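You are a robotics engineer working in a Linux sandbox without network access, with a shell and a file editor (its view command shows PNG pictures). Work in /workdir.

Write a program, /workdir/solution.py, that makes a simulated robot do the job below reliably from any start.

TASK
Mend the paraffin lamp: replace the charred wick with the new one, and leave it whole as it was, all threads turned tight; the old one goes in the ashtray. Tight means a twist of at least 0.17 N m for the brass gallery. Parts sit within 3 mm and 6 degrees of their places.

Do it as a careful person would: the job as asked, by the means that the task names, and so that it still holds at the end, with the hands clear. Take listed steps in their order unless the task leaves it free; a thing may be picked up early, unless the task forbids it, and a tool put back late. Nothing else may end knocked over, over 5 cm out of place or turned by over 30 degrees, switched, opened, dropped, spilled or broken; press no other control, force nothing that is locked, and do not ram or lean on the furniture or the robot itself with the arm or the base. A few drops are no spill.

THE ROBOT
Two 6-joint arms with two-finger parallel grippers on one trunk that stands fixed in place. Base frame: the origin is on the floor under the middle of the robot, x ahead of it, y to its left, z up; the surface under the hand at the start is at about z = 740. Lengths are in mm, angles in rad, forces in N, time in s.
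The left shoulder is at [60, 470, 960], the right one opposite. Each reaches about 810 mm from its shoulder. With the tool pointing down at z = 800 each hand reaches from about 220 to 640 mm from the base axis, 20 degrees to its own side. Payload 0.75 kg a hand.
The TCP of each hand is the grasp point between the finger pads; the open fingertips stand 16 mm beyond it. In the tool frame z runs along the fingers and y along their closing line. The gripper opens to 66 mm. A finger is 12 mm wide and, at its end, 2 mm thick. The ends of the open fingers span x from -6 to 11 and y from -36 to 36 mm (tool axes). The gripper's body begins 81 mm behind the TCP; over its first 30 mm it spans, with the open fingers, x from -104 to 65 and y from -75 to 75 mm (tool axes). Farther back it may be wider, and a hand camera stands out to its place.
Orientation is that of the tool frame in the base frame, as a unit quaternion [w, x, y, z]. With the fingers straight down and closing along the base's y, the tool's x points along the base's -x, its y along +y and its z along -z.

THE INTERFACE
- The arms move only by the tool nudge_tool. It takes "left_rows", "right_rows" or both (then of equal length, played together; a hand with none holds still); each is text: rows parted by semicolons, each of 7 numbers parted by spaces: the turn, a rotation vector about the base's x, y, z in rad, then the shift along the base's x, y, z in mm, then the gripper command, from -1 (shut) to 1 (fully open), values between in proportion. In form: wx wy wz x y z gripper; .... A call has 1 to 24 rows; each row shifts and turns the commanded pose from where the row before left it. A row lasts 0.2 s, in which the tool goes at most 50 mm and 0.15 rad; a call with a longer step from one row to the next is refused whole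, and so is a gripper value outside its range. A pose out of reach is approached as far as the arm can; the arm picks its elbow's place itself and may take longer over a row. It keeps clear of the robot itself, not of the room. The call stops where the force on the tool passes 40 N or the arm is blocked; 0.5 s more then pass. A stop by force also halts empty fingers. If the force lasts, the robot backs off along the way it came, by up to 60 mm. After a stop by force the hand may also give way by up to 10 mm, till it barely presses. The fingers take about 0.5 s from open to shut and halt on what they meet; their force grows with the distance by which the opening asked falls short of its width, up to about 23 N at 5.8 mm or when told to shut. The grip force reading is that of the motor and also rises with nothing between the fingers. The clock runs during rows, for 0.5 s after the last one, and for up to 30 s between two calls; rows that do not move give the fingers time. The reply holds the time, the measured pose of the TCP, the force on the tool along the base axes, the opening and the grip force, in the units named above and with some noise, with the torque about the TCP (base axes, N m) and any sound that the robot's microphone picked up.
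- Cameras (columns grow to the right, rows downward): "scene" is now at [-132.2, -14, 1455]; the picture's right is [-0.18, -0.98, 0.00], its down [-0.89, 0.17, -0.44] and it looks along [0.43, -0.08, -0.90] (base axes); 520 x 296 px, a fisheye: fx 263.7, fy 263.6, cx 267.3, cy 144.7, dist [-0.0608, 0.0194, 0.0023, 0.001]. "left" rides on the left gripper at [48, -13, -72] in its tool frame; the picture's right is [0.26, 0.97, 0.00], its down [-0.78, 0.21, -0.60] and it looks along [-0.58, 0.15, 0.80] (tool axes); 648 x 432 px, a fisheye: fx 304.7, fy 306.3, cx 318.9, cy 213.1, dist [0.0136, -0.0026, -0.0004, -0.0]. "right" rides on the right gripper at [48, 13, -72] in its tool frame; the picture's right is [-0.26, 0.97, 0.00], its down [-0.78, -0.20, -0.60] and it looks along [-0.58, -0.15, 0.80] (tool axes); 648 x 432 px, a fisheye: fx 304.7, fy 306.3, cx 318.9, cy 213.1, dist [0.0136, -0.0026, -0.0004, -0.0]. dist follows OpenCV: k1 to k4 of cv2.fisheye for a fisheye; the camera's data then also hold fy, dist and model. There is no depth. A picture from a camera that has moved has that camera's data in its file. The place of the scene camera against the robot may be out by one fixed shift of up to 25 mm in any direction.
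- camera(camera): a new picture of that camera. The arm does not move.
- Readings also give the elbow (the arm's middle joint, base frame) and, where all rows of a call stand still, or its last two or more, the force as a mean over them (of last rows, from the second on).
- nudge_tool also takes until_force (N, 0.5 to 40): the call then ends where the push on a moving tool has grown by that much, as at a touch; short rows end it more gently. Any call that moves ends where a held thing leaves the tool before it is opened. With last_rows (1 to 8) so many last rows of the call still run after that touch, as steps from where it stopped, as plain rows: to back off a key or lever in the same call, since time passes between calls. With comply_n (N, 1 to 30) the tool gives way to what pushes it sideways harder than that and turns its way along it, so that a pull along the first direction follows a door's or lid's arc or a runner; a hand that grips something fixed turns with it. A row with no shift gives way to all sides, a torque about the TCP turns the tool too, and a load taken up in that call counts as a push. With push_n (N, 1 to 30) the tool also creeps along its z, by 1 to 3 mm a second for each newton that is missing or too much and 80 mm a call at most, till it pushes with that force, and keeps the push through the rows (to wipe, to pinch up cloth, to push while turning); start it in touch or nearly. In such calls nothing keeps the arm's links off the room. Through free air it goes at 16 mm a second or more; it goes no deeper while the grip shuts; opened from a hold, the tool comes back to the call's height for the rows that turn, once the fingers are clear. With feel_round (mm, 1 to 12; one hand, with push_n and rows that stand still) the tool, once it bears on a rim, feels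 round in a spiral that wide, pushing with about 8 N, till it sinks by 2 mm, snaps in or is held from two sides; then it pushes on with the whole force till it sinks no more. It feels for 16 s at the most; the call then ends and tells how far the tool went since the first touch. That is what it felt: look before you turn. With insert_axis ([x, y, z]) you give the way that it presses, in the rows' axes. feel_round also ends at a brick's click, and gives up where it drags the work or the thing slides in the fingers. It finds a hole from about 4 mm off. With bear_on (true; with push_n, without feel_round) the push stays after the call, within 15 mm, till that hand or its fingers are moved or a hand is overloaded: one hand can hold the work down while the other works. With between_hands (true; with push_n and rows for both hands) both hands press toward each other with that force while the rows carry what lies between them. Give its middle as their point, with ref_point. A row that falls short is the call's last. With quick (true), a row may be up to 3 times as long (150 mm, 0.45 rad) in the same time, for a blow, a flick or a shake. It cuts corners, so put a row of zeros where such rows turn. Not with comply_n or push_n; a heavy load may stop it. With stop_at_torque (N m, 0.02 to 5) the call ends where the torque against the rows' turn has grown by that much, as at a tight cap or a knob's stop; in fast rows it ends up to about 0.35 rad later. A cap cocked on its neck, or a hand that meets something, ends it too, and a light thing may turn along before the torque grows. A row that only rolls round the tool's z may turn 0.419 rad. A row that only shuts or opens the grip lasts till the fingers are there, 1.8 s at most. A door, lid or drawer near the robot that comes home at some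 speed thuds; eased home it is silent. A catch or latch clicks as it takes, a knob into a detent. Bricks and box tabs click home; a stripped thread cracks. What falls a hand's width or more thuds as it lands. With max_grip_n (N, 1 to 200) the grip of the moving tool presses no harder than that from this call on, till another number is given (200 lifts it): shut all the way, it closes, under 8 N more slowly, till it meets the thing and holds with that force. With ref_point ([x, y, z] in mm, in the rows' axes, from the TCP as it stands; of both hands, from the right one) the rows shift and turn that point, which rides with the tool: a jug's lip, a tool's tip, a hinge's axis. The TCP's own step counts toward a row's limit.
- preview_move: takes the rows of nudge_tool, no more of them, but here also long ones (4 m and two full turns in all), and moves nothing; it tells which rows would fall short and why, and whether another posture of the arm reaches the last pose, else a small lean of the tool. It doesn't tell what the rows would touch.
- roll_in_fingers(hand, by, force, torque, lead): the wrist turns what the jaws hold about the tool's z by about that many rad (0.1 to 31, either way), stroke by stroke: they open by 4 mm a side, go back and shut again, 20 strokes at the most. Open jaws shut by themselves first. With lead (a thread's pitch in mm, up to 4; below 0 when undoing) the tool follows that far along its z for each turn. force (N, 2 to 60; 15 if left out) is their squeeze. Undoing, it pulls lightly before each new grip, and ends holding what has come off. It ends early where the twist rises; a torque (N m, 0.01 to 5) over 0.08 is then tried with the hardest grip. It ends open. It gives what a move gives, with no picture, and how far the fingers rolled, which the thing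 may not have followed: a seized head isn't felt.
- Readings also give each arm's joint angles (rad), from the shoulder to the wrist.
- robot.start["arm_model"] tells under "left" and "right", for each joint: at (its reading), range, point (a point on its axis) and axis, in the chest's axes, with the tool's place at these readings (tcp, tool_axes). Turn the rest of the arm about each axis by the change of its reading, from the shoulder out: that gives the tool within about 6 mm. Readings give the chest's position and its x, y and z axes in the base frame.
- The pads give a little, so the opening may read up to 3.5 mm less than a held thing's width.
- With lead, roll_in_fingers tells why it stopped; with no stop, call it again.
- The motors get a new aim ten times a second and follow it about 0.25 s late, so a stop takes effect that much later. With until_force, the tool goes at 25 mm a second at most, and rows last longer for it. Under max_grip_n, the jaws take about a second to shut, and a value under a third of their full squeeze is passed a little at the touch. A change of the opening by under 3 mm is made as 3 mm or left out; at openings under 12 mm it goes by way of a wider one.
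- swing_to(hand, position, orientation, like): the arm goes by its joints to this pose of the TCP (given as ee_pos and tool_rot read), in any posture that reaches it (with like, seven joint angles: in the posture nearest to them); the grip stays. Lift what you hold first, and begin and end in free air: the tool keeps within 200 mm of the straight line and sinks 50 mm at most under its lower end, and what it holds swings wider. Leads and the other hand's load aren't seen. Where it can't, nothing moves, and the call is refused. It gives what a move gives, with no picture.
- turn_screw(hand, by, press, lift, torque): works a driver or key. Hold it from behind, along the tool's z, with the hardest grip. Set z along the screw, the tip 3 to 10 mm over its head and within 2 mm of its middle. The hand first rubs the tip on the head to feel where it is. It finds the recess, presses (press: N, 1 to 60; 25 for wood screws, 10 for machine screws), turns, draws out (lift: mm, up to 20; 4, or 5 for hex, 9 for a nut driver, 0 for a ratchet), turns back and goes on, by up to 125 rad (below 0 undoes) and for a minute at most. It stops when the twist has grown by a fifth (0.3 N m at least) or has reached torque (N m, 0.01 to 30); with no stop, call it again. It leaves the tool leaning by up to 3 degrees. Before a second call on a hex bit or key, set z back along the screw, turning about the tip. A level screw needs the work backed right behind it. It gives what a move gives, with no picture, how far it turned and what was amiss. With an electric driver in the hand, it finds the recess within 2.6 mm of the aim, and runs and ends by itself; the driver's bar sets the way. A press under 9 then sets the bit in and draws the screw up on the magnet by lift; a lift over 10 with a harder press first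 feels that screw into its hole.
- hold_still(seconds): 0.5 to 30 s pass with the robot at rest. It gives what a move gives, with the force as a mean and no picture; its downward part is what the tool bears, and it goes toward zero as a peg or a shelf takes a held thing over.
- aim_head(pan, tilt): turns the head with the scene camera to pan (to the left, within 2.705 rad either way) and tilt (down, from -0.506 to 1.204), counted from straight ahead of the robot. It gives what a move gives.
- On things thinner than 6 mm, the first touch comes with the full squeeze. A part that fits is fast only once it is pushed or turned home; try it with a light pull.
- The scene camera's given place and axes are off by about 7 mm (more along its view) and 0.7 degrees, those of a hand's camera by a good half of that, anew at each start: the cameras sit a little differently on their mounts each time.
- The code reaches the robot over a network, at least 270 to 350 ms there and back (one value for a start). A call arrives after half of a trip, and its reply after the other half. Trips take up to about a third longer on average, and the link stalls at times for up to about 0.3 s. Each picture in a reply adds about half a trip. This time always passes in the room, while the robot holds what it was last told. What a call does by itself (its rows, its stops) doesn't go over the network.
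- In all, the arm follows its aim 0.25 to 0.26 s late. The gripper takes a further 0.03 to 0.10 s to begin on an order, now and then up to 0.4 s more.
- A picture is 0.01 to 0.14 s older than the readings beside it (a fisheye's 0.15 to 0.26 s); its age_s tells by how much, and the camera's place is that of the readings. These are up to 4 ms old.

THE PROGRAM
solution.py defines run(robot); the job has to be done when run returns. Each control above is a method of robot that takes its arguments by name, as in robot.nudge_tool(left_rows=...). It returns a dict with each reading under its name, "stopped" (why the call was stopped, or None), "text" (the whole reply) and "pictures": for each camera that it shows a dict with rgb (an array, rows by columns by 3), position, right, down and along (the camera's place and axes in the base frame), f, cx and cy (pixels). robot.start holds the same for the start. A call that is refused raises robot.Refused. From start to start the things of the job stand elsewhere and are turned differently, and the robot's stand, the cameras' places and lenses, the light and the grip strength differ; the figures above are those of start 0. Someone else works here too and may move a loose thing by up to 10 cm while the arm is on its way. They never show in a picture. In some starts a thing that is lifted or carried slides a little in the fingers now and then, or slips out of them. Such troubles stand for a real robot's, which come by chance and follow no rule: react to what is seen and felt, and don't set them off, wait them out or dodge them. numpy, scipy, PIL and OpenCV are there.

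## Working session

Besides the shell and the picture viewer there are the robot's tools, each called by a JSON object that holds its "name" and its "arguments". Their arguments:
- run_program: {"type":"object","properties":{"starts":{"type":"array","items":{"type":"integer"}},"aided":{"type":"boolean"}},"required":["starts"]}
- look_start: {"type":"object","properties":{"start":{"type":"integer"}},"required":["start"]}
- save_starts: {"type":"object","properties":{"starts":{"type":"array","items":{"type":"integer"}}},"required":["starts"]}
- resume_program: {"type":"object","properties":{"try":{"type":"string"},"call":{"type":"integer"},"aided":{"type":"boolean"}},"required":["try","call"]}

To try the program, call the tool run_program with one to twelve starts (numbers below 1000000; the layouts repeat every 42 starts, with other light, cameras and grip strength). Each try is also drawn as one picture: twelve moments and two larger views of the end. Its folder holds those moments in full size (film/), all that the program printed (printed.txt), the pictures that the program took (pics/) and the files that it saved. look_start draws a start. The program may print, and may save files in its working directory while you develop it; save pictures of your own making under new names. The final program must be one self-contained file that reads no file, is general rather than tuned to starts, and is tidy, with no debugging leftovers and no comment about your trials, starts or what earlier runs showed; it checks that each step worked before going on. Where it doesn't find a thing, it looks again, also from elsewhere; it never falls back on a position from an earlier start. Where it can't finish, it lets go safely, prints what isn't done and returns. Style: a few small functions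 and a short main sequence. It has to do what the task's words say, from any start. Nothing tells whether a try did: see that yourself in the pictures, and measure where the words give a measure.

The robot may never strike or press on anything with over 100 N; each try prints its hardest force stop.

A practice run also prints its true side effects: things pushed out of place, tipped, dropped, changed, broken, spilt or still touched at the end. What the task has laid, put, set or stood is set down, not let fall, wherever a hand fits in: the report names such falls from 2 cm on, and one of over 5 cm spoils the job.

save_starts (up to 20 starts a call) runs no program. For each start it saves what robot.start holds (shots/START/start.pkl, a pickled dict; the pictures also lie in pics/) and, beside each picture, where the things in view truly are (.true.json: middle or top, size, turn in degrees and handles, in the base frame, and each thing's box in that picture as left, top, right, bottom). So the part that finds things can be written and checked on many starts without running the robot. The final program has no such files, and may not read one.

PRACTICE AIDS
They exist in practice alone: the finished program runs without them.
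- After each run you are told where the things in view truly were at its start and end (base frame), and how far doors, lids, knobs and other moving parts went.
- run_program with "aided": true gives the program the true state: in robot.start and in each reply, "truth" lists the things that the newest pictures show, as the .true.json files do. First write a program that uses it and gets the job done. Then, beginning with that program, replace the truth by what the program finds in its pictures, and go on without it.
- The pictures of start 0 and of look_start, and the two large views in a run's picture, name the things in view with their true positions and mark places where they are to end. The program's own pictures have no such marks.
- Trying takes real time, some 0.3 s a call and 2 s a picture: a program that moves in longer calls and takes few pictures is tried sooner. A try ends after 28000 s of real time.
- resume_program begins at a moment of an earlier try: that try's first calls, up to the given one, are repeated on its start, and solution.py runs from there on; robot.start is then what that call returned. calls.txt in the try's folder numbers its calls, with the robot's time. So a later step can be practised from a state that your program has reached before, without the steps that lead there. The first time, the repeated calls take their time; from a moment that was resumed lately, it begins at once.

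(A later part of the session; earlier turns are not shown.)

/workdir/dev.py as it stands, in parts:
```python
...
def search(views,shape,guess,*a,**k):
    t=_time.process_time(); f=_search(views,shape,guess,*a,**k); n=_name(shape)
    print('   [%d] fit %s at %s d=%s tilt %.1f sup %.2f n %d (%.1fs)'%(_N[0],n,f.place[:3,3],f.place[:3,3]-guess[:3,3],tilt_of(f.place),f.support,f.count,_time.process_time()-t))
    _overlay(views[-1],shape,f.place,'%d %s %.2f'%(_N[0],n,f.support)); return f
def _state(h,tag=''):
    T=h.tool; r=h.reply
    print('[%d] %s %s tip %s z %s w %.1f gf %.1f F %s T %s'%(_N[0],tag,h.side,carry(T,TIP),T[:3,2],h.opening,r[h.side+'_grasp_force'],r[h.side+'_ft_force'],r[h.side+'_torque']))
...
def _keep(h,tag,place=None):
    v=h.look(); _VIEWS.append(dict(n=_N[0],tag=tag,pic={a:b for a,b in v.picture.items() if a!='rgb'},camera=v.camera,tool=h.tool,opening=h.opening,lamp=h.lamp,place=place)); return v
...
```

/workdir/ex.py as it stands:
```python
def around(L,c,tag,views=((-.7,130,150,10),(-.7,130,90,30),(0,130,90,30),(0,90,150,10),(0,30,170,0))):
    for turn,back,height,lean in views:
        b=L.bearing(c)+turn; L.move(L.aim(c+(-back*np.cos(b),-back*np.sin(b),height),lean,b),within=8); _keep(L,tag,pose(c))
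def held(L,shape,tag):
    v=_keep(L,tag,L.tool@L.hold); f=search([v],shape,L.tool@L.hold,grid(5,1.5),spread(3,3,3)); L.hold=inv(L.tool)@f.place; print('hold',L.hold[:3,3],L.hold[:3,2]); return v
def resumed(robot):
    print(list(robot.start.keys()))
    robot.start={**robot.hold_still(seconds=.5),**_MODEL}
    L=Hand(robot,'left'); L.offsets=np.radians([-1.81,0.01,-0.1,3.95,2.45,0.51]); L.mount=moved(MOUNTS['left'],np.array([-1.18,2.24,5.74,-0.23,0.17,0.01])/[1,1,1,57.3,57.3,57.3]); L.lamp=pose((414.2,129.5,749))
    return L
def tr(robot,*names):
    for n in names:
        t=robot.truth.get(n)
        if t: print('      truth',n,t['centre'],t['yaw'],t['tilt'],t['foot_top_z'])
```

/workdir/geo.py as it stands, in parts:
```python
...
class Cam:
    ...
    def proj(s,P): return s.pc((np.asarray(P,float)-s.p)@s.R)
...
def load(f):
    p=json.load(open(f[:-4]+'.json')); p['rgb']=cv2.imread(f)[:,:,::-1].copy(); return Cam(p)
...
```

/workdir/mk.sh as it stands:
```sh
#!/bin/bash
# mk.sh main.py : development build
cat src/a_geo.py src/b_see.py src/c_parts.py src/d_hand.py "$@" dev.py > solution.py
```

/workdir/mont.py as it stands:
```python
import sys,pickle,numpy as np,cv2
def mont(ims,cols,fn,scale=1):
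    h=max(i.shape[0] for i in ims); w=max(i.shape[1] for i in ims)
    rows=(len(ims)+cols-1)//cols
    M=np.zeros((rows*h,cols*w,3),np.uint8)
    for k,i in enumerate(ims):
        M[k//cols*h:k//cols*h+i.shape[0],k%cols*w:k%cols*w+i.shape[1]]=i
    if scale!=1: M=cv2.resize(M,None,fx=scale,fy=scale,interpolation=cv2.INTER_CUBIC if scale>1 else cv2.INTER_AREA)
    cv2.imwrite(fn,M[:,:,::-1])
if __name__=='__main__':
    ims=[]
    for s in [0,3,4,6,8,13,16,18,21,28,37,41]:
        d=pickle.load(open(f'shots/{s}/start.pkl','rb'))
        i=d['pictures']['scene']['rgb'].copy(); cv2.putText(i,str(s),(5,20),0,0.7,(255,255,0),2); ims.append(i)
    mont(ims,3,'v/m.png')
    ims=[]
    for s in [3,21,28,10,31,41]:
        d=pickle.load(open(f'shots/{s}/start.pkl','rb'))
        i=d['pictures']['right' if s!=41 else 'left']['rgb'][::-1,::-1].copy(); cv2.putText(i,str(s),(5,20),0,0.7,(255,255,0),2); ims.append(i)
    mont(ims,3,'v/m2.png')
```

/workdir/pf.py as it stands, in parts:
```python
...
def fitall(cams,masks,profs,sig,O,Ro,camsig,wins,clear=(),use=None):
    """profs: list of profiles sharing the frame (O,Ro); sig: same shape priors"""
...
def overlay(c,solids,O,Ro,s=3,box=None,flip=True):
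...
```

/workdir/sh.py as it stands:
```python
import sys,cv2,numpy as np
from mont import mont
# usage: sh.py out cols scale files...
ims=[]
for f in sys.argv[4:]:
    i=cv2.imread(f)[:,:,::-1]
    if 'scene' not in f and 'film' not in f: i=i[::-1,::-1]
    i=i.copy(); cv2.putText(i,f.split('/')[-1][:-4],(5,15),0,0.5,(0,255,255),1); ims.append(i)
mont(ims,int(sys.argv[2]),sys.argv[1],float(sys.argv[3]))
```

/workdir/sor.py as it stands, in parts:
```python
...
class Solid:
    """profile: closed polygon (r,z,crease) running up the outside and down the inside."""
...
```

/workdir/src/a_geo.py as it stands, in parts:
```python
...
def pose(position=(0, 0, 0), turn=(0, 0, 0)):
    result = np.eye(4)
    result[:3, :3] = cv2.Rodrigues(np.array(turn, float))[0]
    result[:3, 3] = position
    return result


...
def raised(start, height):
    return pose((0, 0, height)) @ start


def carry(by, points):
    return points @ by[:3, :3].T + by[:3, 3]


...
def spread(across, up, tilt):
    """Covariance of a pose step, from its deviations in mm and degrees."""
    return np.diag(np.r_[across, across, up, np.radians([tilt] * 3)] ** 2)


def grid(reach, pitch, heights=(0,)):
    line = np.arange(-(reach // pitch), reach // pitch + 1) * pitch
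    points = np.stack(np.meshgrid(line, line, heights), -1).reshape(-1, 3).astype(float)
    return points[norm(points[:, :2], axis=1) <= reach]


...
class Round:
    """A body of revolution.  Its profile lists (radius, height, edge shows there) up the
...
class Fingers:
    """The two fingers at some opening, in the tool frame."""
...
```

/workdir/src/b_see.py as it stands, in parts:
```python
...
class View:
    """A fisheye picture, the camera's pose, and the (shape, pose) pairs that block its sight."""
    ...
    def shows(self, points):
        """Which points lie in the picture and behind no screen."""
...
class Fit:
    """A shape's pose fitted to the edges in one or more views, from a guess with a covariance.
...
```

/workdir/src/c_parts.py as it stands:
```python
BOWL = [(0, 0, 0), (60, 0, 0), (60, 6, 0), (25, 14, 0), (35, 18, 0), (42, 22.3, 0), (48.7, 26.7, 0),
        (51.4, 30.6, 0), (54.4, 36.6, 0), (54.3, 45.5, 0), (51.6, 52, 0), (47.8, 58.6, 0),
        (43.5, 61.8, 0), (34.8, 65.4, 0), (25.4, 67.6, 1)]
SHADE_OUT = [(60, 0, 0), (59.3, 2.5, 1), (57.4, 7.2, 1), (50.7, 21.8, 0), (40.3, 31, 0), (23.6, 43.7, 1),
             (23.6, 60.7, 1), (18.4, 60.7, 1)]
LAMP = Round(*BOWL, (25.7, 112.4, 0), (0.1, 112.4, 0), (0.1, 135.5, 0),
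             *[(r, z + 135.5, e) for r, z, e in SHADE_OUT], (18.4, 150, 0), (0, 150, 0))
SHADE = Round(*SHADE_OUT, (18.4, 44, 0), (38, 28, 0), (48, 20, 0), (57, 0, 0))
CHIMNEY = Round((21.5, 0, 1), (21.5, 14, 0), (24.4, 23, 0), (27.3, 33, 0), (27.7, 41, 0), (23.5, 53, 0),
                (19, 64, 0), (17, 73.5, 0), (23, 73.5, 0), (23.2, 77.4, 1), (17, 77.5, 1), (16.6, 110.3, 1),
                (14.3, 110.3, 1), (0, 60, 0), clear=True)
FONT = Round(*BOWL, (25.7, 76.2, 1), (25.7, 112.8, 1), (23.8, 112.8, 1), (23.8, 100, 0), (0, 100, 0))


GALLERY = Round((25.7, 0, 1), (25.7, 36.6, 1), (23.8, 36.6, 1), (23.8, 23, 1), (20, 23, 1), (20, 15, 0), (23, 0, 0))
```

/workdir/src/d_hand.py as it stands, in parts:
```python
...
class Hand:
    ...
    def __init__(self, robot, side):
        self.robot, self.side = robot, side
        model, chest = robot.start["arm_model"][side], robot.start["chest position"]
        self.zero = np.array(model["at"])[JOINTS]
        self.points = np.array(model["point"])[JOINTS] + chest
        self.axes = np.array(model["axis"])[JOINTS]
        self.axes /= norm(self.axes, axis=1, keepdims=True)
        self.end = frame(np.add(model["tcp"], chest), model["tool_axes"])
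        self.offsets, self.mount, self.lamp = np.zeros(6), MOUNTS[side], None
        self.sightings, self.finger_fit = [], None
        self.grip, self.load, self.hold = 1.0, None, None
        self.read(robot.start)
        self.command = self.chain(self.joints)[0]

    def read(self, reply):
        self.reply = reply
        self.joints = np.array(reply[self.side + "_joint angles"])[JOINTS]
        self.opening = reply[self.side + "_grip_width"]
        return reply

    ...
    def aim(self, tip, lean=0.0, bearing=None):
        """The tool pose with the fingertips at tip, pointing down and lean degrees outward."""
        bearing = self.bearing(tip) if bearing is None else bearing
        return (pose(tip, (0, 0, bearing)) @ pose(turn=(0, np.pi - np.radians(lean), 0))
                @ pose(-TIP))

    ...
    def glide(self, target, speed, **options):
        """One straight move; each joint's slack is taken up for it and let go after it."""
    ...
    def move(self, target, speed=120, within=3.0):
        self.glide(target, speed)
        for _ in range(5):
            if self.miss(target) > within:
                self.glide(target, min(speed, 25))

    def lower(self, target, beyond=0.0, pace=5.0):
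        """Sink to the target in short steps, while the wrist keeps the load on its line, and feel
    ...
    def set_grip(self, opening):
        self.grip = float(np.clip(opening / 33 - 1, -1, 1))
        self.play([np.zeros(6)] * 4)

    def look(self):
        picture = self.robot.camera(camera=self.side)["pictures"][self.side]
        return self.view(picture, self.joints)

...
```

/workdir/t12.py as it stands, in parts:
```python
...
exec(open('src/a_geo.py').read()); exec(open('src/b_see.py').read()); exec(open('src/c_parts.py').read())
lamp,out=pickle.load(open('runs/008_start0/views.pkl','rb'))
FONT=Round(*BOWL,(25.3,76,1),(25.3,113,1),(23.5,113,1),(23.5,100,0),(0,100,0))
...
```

View /workdir/v/a.png

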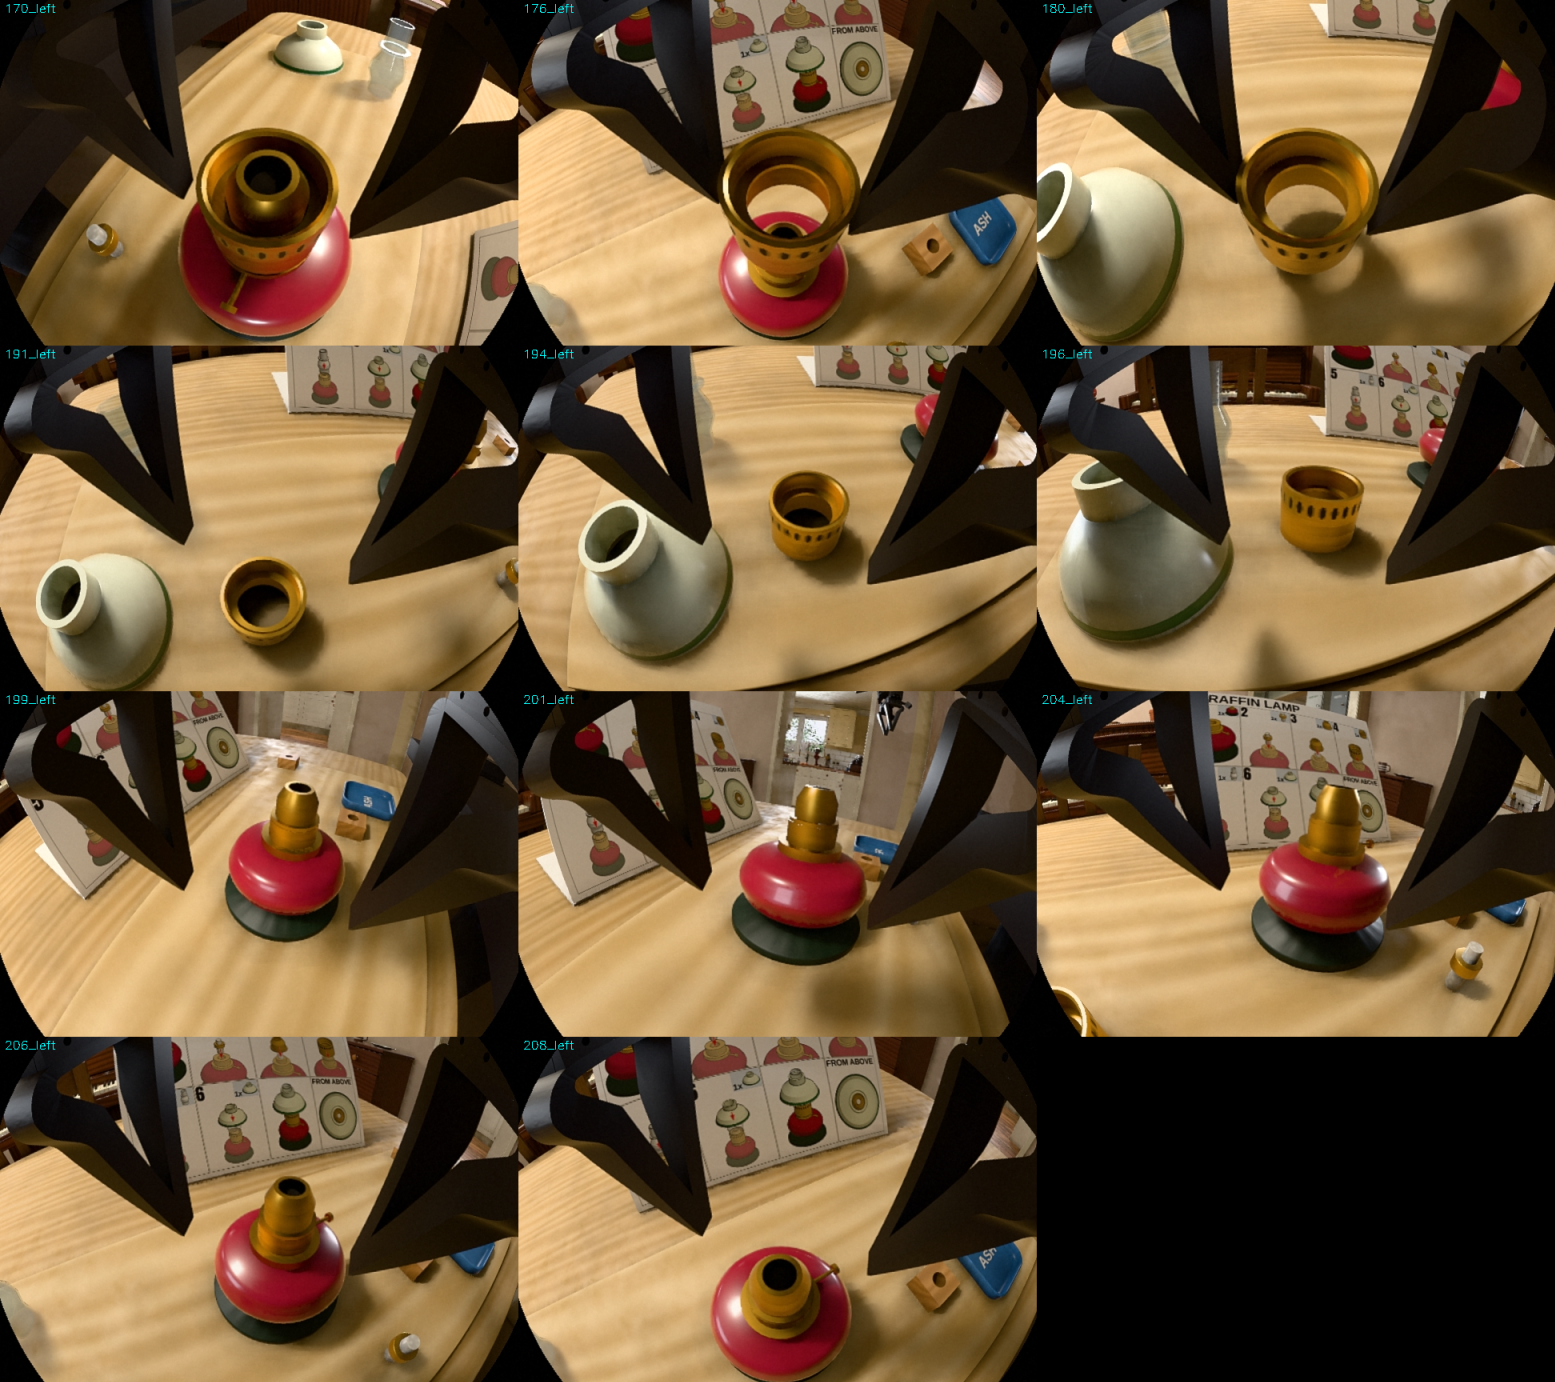

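```bash
cd /workdir; cat > vw.py <<'E'
from pf import *
import glob,sys
for f in ('a_geo','b_see','c_parts'): exec(open(f'src/{f}.py').read())
def views(run,tag):
    out=[]; fs=sorted(glob.glob(run+'/pics/*.json')); fs=[f for f in fs if 'true' not in f]
    js=[(f,json.load(open(f))) for f in fs]
    for v in pickle.load(open(run+'/views.pkl','rb')):
        if v['tag']!=tag: continue
        f=[f for f,j in js if np.allclose(j['position'],v['pic']['position'],atol=.06) and np.allclose(j['along'],v['pic']['along'],atol=2e-3)][-1]
        p=dict(v['pic']); p['rgb']=cv2.imread(f[:-5]+'.png')[:,:,::-1].copy()
        w=View(p,v['camera'],[(Fingers(v['opening']),v['tool'])]); w.p=p; w.d=v; out.append(w)
    return out
def cam(w,place):
    c=inv(place)@w.camera; k=Cam(w.p); k.p=c[:3,3]; k.R=c[:3,:3]; return k
def mask(w):
    yy,xx=np.mgrid[0:432:4,0:648:4]; k=Cam(w.p); k.p=w.camera[:3,3]; k.R=w.camera[:3,:3]
    P=k.p+k.ray(np.stack([xx,yy],-1).reshape(-1,2))*300
    return cv2.dilate(cv2.resize((~w.shows(P)).reshape(108,162).astype(np.uint8),(648,432),interpolation=cv2.INTER_NEAREST),np.ones((5,5)))>0
def rectify(w,place,r=(-30,30),z=(60,125),s=10):
    k=cam(w,place); u=np.array([-k.p[1],k.p[0],0]); u/=norm(u)
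    a,b=np.meshgrid(np.arange(r[0],r[1],1/s),np.arange(z[1],z[0],-1/s))
    uv=k.proj(a[...,None]*u+b[...,None]*np.array([0,0,1.])).astype(np.float32)
    im=cv2.remap(k.rgb,uv,None,cv2.INTER_CUBIC); im=(255*(im/255.)**.7).astype(np.uint8)
    for x in range(r[0],r[1],5):
        for y in range(z[0],z[1],5): cv2.circle(im,(int((x-r[0])*s),int((z[1]-y)*s)),1+(x%10==0 and y%10==0),(0,255,255),-1)
    for y in range(z[0],z[1],10): cv2.putText(im,str(y),(0,int((z[1]-y)*s)),0,.45,(0,0,255),1)
    return im
def show(P):
    for q in P: print(', '.join('(%g, %g, %d)'%(round(float(a),1),round(float(b),1),e) for a,b,e in q))
E
cat > t13.py <<'E'
from vw import *
V=views('runs/013_start0','cone'); B=Round(*BOWL,(25.4,76,1),(20,76,0),(20,92,0),(0,92,0)); ims=[]
for w in V:
    f=Fit([w],B,w.d['place'],spread(2,2,.3)); print(f.place[:3,3],f.support); ims.append(rectify(w,f.place,s=8))
mont(ims,3,'v/a.png')
E
python3 t13.py
```

```text
[415.67 129.91 748.78] 0.723590014129523
[415.54 130.34 748.8 ] 0.7258069247669656
[416.18 129.19 750.64] 0.6732022058704817
[414.77 129.3  748.36] 0.6002466790446732
[413.87 129.81 749.02] 0.646640562030759
```

View /workdir/v/a.png

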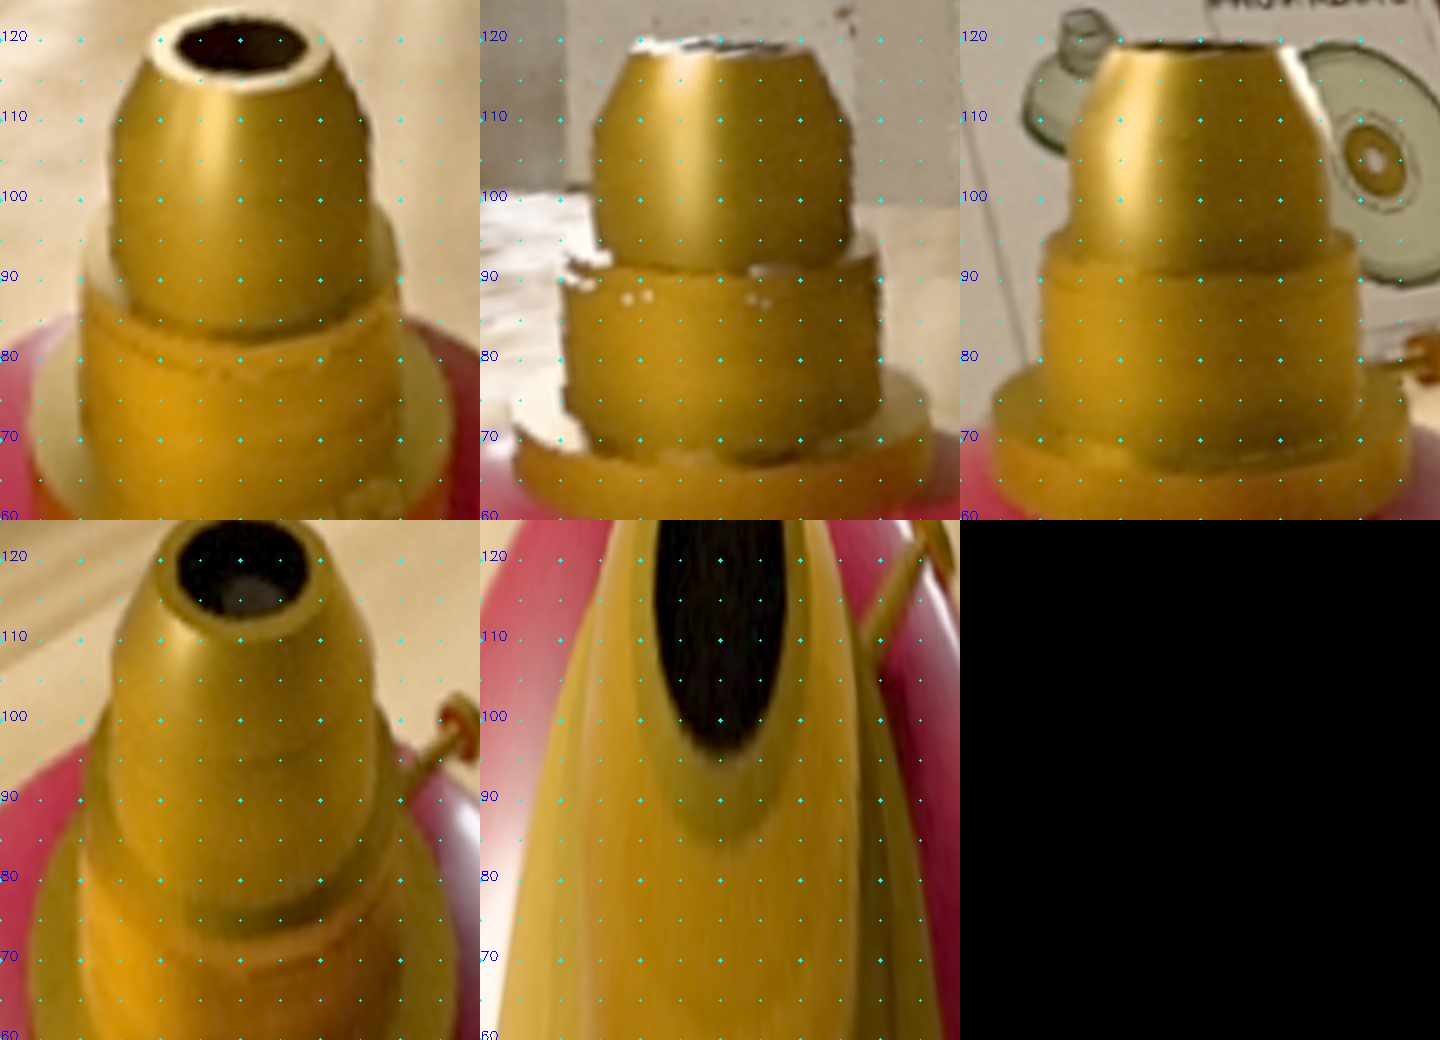

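```bash
cd /workdir; cat > t13.py <<'E'
from vw import *
V=views('runs/013_start0','cone'); B=Round(*BOWL,(26,74,1),(20,74,0),(20,92,0),(0,92,0))
cams=[cam(w,Fit([w],B,w.d['place'],spread(2,2,.3)).place) for w in V]; M=[mask(w) for w in V]
F=[*BOWL[:-1],(26,67.8,1),(26,74,1),(20,74,1),(20,92,0),(19,92,0),(19,94,1),(16.3,94,1),(16.3,108,0),(11,119,1),(8.3,119,1),(8.3,100,0),(0,100,0)]
sF=np.full((len(F),2),.01); sF[14:24]=.7; sF[2:14]=.3; sF[3]=.01
P,O,Ro=fitall(cams,M,[F],[sF],np.zeros(3),np.eye(3),np.array([[.5]*3+[.001]*3]*5),[2,2,2,1.5,1.5,1,1,1]); show(P); print(O)
ims=[overlay(c,[Solid(P[0])],O,Ro,4) for c in cams[::2]]
V=views('runs/013_start0','heldgal')+views('runs/013_start0','parkedgal')
cams=[cam(w,search([w],GALLERY,w.d['place'],grid(6,1.5),spread(3,2,1)).place) for w in V]; M=[mask(w) for w in V]
F=[(25.7,0,1),(25.7,36.6,1),(23.5,36.6,1),(23.5,23,1),(18,23,1),(18,20,0),(21.5,19,0),(21.5,0,1)]
sF=np.full((len(F),2),1.); sF[0,1]=.01; sF[6]=.01; sF[7,1]=.01
P,O,Ro=fitall(cams,M,[F],[sF],np.zeros(3),np.eye(3),np.array([[1.5]*3+[.003]*3]*5),[4,4,3,3,2,2,2,1.5,1.5,1,1,1]); show(P); print(O)
ims+=[overlay(c,[Solid(P[0])],O,Ro,3 if i<2 else 4) for i,c in enumerate(cams)]
mont(ims,4,'v/a.png',.55)
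E
python3 t13.py
```

```text
median 0.22417114675045013 2379
(0, 0, 0), (60, -0, 0), (59.9, 6.1, 0), (25, 14, 0), (35, 18, 0), (42, 22.3, 0), (48.5, 26.9, 0), (51.4, 30.6, 0), (54, 36.8, 0), (54.4, 45.5, 0), (51.6, 52, 0), (47.8, 58.7, 0), (43.5, 61.6, 0), (34.8, 65.4, 0), (25.7, 67.8, 1), (26.1, 75.4, 1), (19.7, 74.3, 1), (19.7, 92.8, 0), (19.6, 92.6, 0), (19.4, 95, 1), (16.1, 94.1, 1), (16.2, 108.6, 0), (11.2, 119.1, 1), (8.1, 119.2, 1), (8.3, 100, 0), (0, 100, 0)
[ 0.05  0.02 -0.12]
median 0.240937240421772 1266
(25.8, -0, 1), (25.8, 36.5, 1), (23.7, 36.6, 1), (22.4, 22.5, 1), (17.1, 22.8, 1), (18.7, 20.9, 0), (21.5, 19, 0), (21.3, 0, 1)
[-0.01  0.11 -0.08]
```

View /workdir/v/a.png

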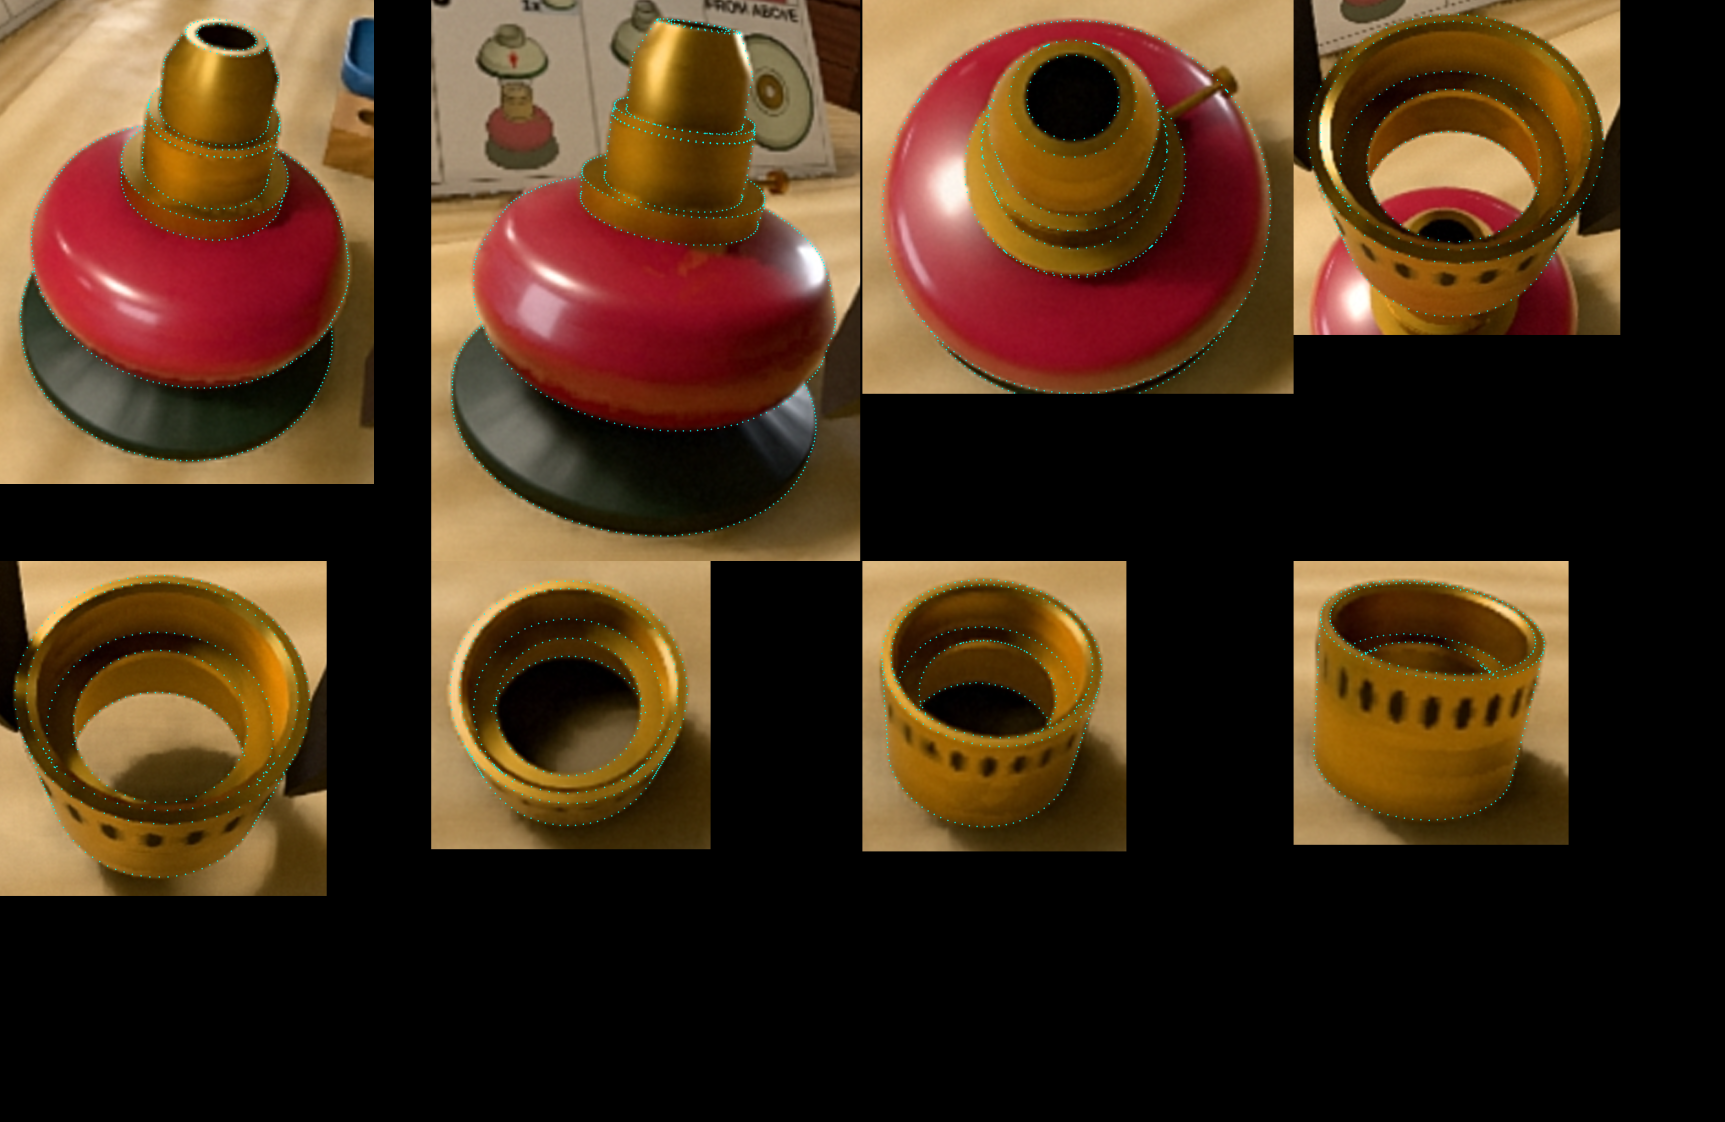

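```bash
cd /workdir; tail -1 runs/013_start0/calls.txt; python3 - <<'E'
s=open('src/c_parts.py').read()
s=s[:s.index('GALLERY =')]+'''GALLERY = Round((25.8, 0, 1), (25.8, 36.6, 1), (23.7, 36.6, 1), (23, 22.6, 1), (17.1, 22.8, 1), (18.5, 20.5, 0), (21.4, 19, 0), (21.3, 0, 1))
CONE = Round((19.3, 0, 1), (19.3, 2.4, 1), (16.1, 2.4, 1), (16.2, 16.6, 0), (11.2, 27.1, 1), (8.1, 27.1, 1), (14, 16, 0), (14, 0, 0))
NECK = [*BOWL, (26, 75.2, 1), (19.7, 75.2, 1), (19.7, 92, 1)]
BARE = Round(*NECK, (8, 92, 1), (8, 70, 0), (0, 70, 0))
CONED = Round(*NECK[:-1], *[(r, z + 92, e) for r, z, e in CONE.profile[1:6]], (8, 100, 0), (0, 100, 0))
WICK = Round((0, 0, 0), (7, 0, 1), (7, 21, 1), (12.5, 21, 1), (12.5, 29, 1), (7, 29, 1), (7, 41, 1), (0, 41, 0))
'''
open('src/c_parts.py','w').write(s)
E
cat > e9.py <<'E'
def run(robot):
    L=resumed(robot); c=np.array([415,129.6,749])
    v=L.look(); f=search([v],CONED,pose(c),grid(6,1.5),spread(3,1,.3)); c=f.place[:3,3]
    T=L.aim(c+(0,0,100)); L.move(raised(T,30),within=8); L.lower(T); L.set_grip(0); _state(L)
    L.load=CONE; L.hold=inv(L.tool)@pose(c+(0,0,92)); L.glide(raised(T,50),40); held(L,CONE,'heldcone')
    P=pose(c+(70,150,0)); T=L.aim(P[:3,3]+(0,0,8))
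    L.move(raised(T,140),within=8); L.move(raised(T,25),within=8); held(L,CONE,'heldcone')
    T=pose(P[:3,3]-carry(T,L.hold[:3,3]))@T
    print(L.lower(T,6)); L.set_grip(66); L.load=None; L.glide(raised(T,50),60); _keep(L,'parkedcone',P); tr(robot,'burner cone')
    L.move(raised(L.tool,110),within=8)
    around(L,c,'oldwick',((-.7,90,120,10),(0,90,90,30),(0,50,130,10),(0,0,135,0)))
    v=L.look(); f=search([v],BARE,pose(c),grid(6,1.5),spread(3,1,.3)); c=f.place[:3,3]
    T=L.aim(c+(0,0,95.5)); L.lower(T); L.set_grip(0); _state(L)
    L.load=WICK; L.hold=inv(L.tool)@pose(c+(0,0,71)); L.glide(raised(T,50),40); _state(L); held(L,WICK,'heldwick')
    around(L,c,'bare',((0,70,150,10),(0,40,130,0)))
    L.move(raised(L.tool,30),within=8)
    a=np.array([325,-130,749.]); around(L,a,'ash',((0,130,150,20),(0,110,90,30),(0,60,110,15)))
    T=L.aim(a+(0,0,4+24.5),15); L.move(raised(T,25),within=8); held(L,WICK,'heldwick')
E
./mk.sh model0.py ex.py e9.py
```

```text
173 310.6 s camera
```

{"name": "resume_program", "arguments": {"try": "runs/013_start0", "call": 173, "aided": true}}

```text
start 0: the program ran to its end; ended at 407 s after 69 calls; force stops 0; side effects: pl wick old is still touched; picture: runs/014_start0/film.png
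truly, at the start (base frame, mm): wick middle [300.0, 82.0, 769.0], turned 95.0 degrees; glass chimney middle [420.0, 130.0, 903.0], turned -90.0 degrees; opal shade middle [420.0, 130.0, 915.0], turned -90.0 degrees; brass gallery middle [420.0, 130.0, 843.0], turned -90.0 degrees; dish top [330.0, -130.0, 753.0], turned -90.0 degrees; ashtray middle [330.0, -130.0, 758.0], turned -90.0 degrees; lamp font middle [420.0, 130.0, 795.0], turned -90.0 degrees; lamp board middle [400.0, 130.0, 756.0], turned -90.0 degrees
truly, at the end (base frame, mm): wick middle [300.0, 82.0, 769.0], turned 95.0 degrees; burner cone middle [491.0, 279.0, 762.0], turned -70.0 degrees; glass chimney middle [485.0, 417.0, 804.0], turned -53.0 degrees; opal shade middle [333.0, 448.0, 779.0], turned -44.0 degrees; charred wick middle [332.0, -131.0, 805.0], turned -113.0 degrees; dish top [330.0, -130.0, 753.0], turned -90.0 degrees; ashtray middle [330.0, -130.0, 758.0], turned -90.0 degrees; lamp board middle [400.0, 130.0, 756.0], turned -90.0 degrees; lamp font middle [420.0, 130.0, 795.0], turned -90.0 degrees; lamp leaflet middle [702.0, 14.0, 873.0], turned -95.0 degrees
] lower [ 0.89 -0.9  14.9 ] 0.7 [1.7, -1.8, 4.0]
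      [8] lower [ 0.79 -0.81 10.45] 1.2 [2.1, -0.4, 2.8]
      [9] lower [-0.46 -0.17  4.9 ] 0.7 [0.5, 0.5, 3.3]
      [10] lower [-0.38 -0.24  2.44] 1.2 [1.1, -1.0, 4.1]
      [11] lower [-0.5   0.44 -0.93] -0.4 [1.8, -1.3, 3.1]
[13]  left tip [414.49 129.27 848.41] z [-0. -0. -1.] w 31.1 gf 23.5 F [2.6, -4.9, 1.9] T [0.2, 0.11, 0.0]
   [15] fit CONE at [414.97 129.12 887.47] d=[ 0.67 -0.5  -0.03] tilt 1.1 sup 0.60 n 390 (0.3s)
hold [ 2.57 -0.04 22.57] [ 0.02 -0.01 -1.  ]
   [18] fit CONE at [485.56 280.05 777.18] d=[ 0.36 -0.04 -0.42] tilt 2.2 sup 0.68 n 387 (0.3s)
hold [ 2.22  0.07 23.  ] [ 0.03 -0.01 -1.  ]
      [19] lower [ 0.93 -0.15 25.46] -1.4 [1.3, -1.0, 3.2]
      [20] lower [-1.19 -0.19 19.83] -2.0 [-2.2, 0.8, 2.0]
      [21] lower [-0.34 -0.58 15.64] -1.2 [-1.0, 1.7, 3.8]
      [22] lower [-0.84 -0.35  9.81] -2.0 [-1.4, 0.7, 3.0]
      [23] lower [-0.13 -0.29  5.61] -1.2 [-0.3, 0.1, 2.6]
      [24] lower [ 0.58 -0.61  2.34] -1.1 [-0.2, 0.5, 3.5]
      [25] lower [ 0.46 -0.56  1.41] -0.2 [1.3, -0.9, 2.9]
      [26] lower [ 0.32  0.08 -0.45] -0.3 [2.0, -0.1, 5.6]
      [27] lower [ 1.07  0.12 -0.45] 1.5 [3.5, -2.2, 6.7]
      [28] lower [ 0.73  0.27 -0.92] 2.8 [1.3, -0.4, 10.0]
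-0.9212248323567565
      truth burner cone [491.0, 279.0, 762.0] -70.0 0 [749.0, 776.0]
   [43] fit BARE at [413.46 129.3  749.75] d=[-0.62 -0.12  0.38] tilt 0.1 sup 0.70 n 471 (0.5s)
      [44] lower [ 2.74 -2.51 38.33] 1.0 [0.6, -0.8, 3.4]
      [45] lower [ 0.54 -0.39 29.85] -2.5 [-4.8, 4.7, 0.9]
      [46] lower [ 0.5  -0.35 26.98] -0.4 [1.9, -1.0, 2.8]
      [47] lower [ 0.08  0.05 22.45] 0.1 [1.8, -0.4, 4.5]
      [48] lower [ 0.31 -0.17 18.96] 1.6 [0.9, -0.5, 3.7]
      [49] lower [-0.07  0.21 12.4 ] 0.0 [1.8, -2.0, 2.4]
      [50] lower [0.09 0.04 7.54] 0.2 [0.6, -1.1, 3.7]
      [51] lower [0.28 0.42 2.54] -0.3 [0.5, 0.8, 4.0]
      [52] lower [ 0.88 -0.16  0.55] -0.5 [-0.7, 0.0, 3.5]
[54]  left tip [413.78 128.56 845.8 ] z [-0.01  0.   -1.  ] w 23.0 gf 23.0 F [3.6, -4.2, 2.2] T [0.02, 0.21, -0.01]
[55]  left tip [413.71 129.23 892.02] z [-0.01  0.01 -1.  ] w 23.0 gf 22.6 F [5.0, -3.9, -1.5] T [-0.14, 0.0, -0.04]
   [56] fit WICK at [413.64 129.68 866.51] d=[ 0.26 -0.38 -0.47] tilt 1.1 sup 0.56 n 178 (0.2s)
hold [ 3.14  0.3  41.02] [-0.01 -0.01 -1.  ]
   [69] fit WICK at [ 329.16 -137.79  783.77] d=[ 0.08  0.01 -0.37] tilt 15.2 sup 0.50 n 175 (0.2s)
hold [ 3.22  0.37 41.38] [-0.01 -0.01 -1.  ]
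real time 118 cpu 3
```

```bash
cd /workdir; cat runs/014*/printed.txt | cut -c1-200; python3 sh.py v/a.png 4 0.66 $(ls runs/014*/pics/*left.png | tail -n +3)
```

```text
['stopped', 'text', 't', 'left_ee_pos', 'left_tool_rot', 'left_ft_force', 'left_torque', 'left_grip_width', 'left_grasp_force', 'left_joint angles', 'left_elbow', 'right_ee_pos', 'right_tool_rot', 'ri
   [2] fit CONED at [414.08 129.42 749.36] d=[-0.92 -0.18  0.36] tilt 0.1 sup 0.74 n 561 (0.6s)
      [4] lower [ 0.91  0.48 26.08] -3.1 [3.1, -2.8, 2.9]
      [5] lower [-0.76  0.95 21.84] -2.4 [-5.4, 4.9, 2.1]
      [6] lower [ 0.3  -0.34 17.31] -1.9 [1.7, -1.7, 3.4]
      [7] lower [ 0.89 -0.9  14.9 ] 0.7 [1.7, -1.8, 4.0]
      [8] lower [ 0.79 -0.81 10.45] 1.2 [2.1, -0.4, 2.8]
      [9] lower [-0.46 -0.17  4.9 ] 0.7 [0.5, 0.5, 3.3]
      [10] lower [-0.38 -0.24  2.44] 1.2 [1.1, -1.0, 4.1]
      [11] lower [-0.5   0.44 -0.93] -0.4 [1.8, -1.3, 3.1]
[13]  left tip [414.49 129.27 848.41] z [-0. -0. -1.] w 31.1 gf 23.5 F [2.6, -4.9, 1.9] T [0.2, 0.11, 0.0]
   [15] fit CONE at [414.97 129.12 887.47] d=[ 0.67 -0.5  -0.03] tilt 1.1 sup 0.60 n 390 (0.3s)
hold [ 2.57 -0.04 22.57] [ 0.02 -0.01 -1.  ]
   [18] fit CONE at [485.56 280.05 777.18] d=[ 0.36 -0.04 -0.42] tilt 2.2 sup 0.68 n 387 (0.3s)
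hold [ 2.22  0.07 23.  ] [ 0.03 -0.01 -1.  ]
      [19] lower [ 0.93 -0.15 25.46] -1.4 [1.3, -1.0, 3.2]
      [20] lower [-1.19 -0.19 19.83] -2.0 [-2.2, 0.8, 2.0]
      [21] lower [-0.34 -0.58 15.64] -1.2 [-1.0, 1.7, 3.8]
      [22] lower [-0.84 -0.35  9.81] -2.0 [-1.4, 0.7, 3.0]
      [23] lower [-0.13 -0.29  5.61] -1.2 [-0.3, 0.1, 2.6]
      [24] lower [ 0.58 -0.61  2.34] -1.1 [-0.2, 0.5, 3.5]
      [25] lower [ 0.46 -0.56  1.41] -0.2 [1.3, -0.9, 2.9]
      [26] lower [ 0.32  0.08 -0.45] -0.3 [2.0, -0.1, 5.6]
      [27] lower [ 1.07  0.12 -0.45] 1.5 [3.5, -2.2, 6.7]
      [28] lower [ 0.73  0.27 -0.92] 2.8 [1.3, -0.4, 10.0]
-0.9212248323567565
      truth burner cone [491.0, 279.0, 762.0] -70.0 0 [749.0, 776.0]
   [43] fit BARE at [413.46 129.3  749.75] d=[-0.62 -0.12  0.38] tilt 0.1 sup 0.70 n 471 (0.5s)
      [44] lower [ 2.74 -2.51 38.33] 1.0 [0.6, -0.8, 3.4]
      [45] lower [ 0.54 -0.39 29.85] -2.5 [-4.8, 4.7, 0.9]
      [46] lower [ 0.5  -0.35 26.98] -0.4 [1.9, -1.0, 2.8]
      [47] lower [ 0.08  0.05 22.45] 0.1 [1.8, -0.4, 4.5]
      [48] lower [ 0.31 -0.17 18.96] 1.6 [0.9, -0.5, 3.7]
      [49] lower [-0.07  0.21 12.4 ] 0.0 [1.8, -2.0, 2.4]
      [50] lower [0.09 0.04 7.54] 0.2 [0.6, -1.1, 3.7]
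      [51] lower [0.28 0.42 2.54] -0.3 [0.5, 0.8, 4.0]
      [52] lower [ 0.88 -0.16  0.55] -0.5 [-0.7, 0.0, 3.5]
[54]  left tip [413.78 128.56 845.8 ] z [-0.01  0.   -1.  ] w 23.0 gf 23.0 F [3.6, -4.2, 2.2] T [0.02, 0.21, -0.01]
[55]  left tip [413.71 129.23 892.02] z [-0.01  0.01 -1.  ] w 23.0 gf 22.6 F [5.0, -3.9, -1.5] T [-0.14, 0.0, -0.04]
   [56] fit WICK at [413.64 129.68 866.51] d=[ 0.26 -0.38 -0.47] tilt 1.1 sup 0.56 n 178 (0.2s)
hold [ 3.14  0.3  41.02] [-0.01 -0.01 -1.  ]
   [69] fit WICK at [ 329.16 -137.79  783.77] d=[ 0.08  0.01 -0.37] tilt 15.2 sup 0.50 n 175 (0.2s)
hold [ 3.22  0.37 41.38] [-0.01 -0.01 -1.  ]
real time 118 cpu 3
```

View /workdir/v/a.png

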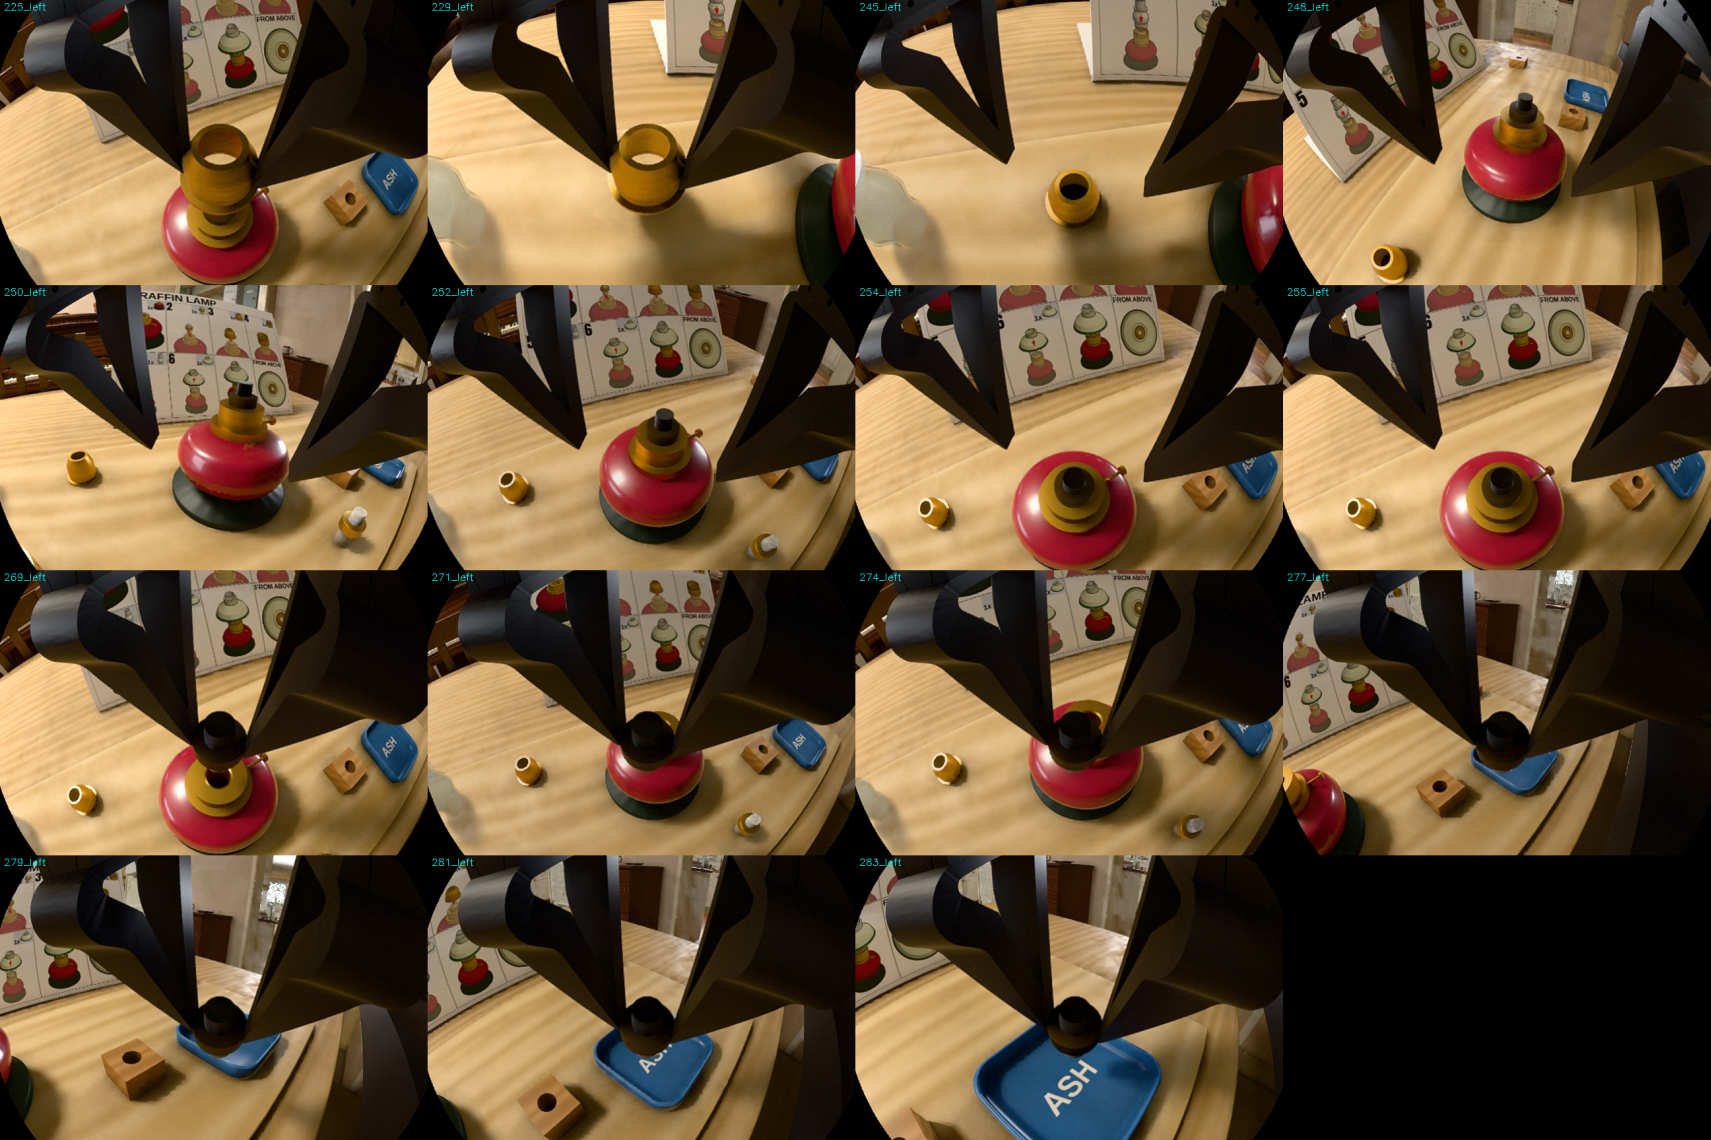

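```bash
cd /workdir; cat > t14.py <<'E'
from vw import *
run='runs/014_start0'
V=views(run,'oldwick'); ims=[]
for w in V[:3]:
    f=Fit([w],BARE,w.d['place'],spread(2,2,.3)); ims.append(rectify(w,f.place,s=7))
V2=views(run,'oldwick')[1:3]+views('runs/013_start0','cone')[2:4]
for w in V2:
    f=search([w],WICK,pose((295,80,749)),grid(20,1.5),spread(5,1,1)); print(f.place[:3,3],f.support); ims.append(rectify(w,f.place,z=(-10,55),s=7))
w=views(run,'heldwick')[0]
ims.append(cv2.resize(w.p['rgb'][::-1,::-1][200:380,250:410].copy(),None,fx=2.5,fy=2.5,interpolation=cv2.INTER_CUBIC))
mont(ims,4,'v/a.png')
E
python3 t14.py; tail -1 runs/014_start0/calls.txt
```

```text
[295.84  78.21 748.93] 0.6139758513703529
[294.48  79.48 748.65] 0.6351921898310776
[296.79  76.99 748.78] 0.6335273400915509
[294.6   79.09 748.63] 0.6532607973331436
242 406.9 s camera
```

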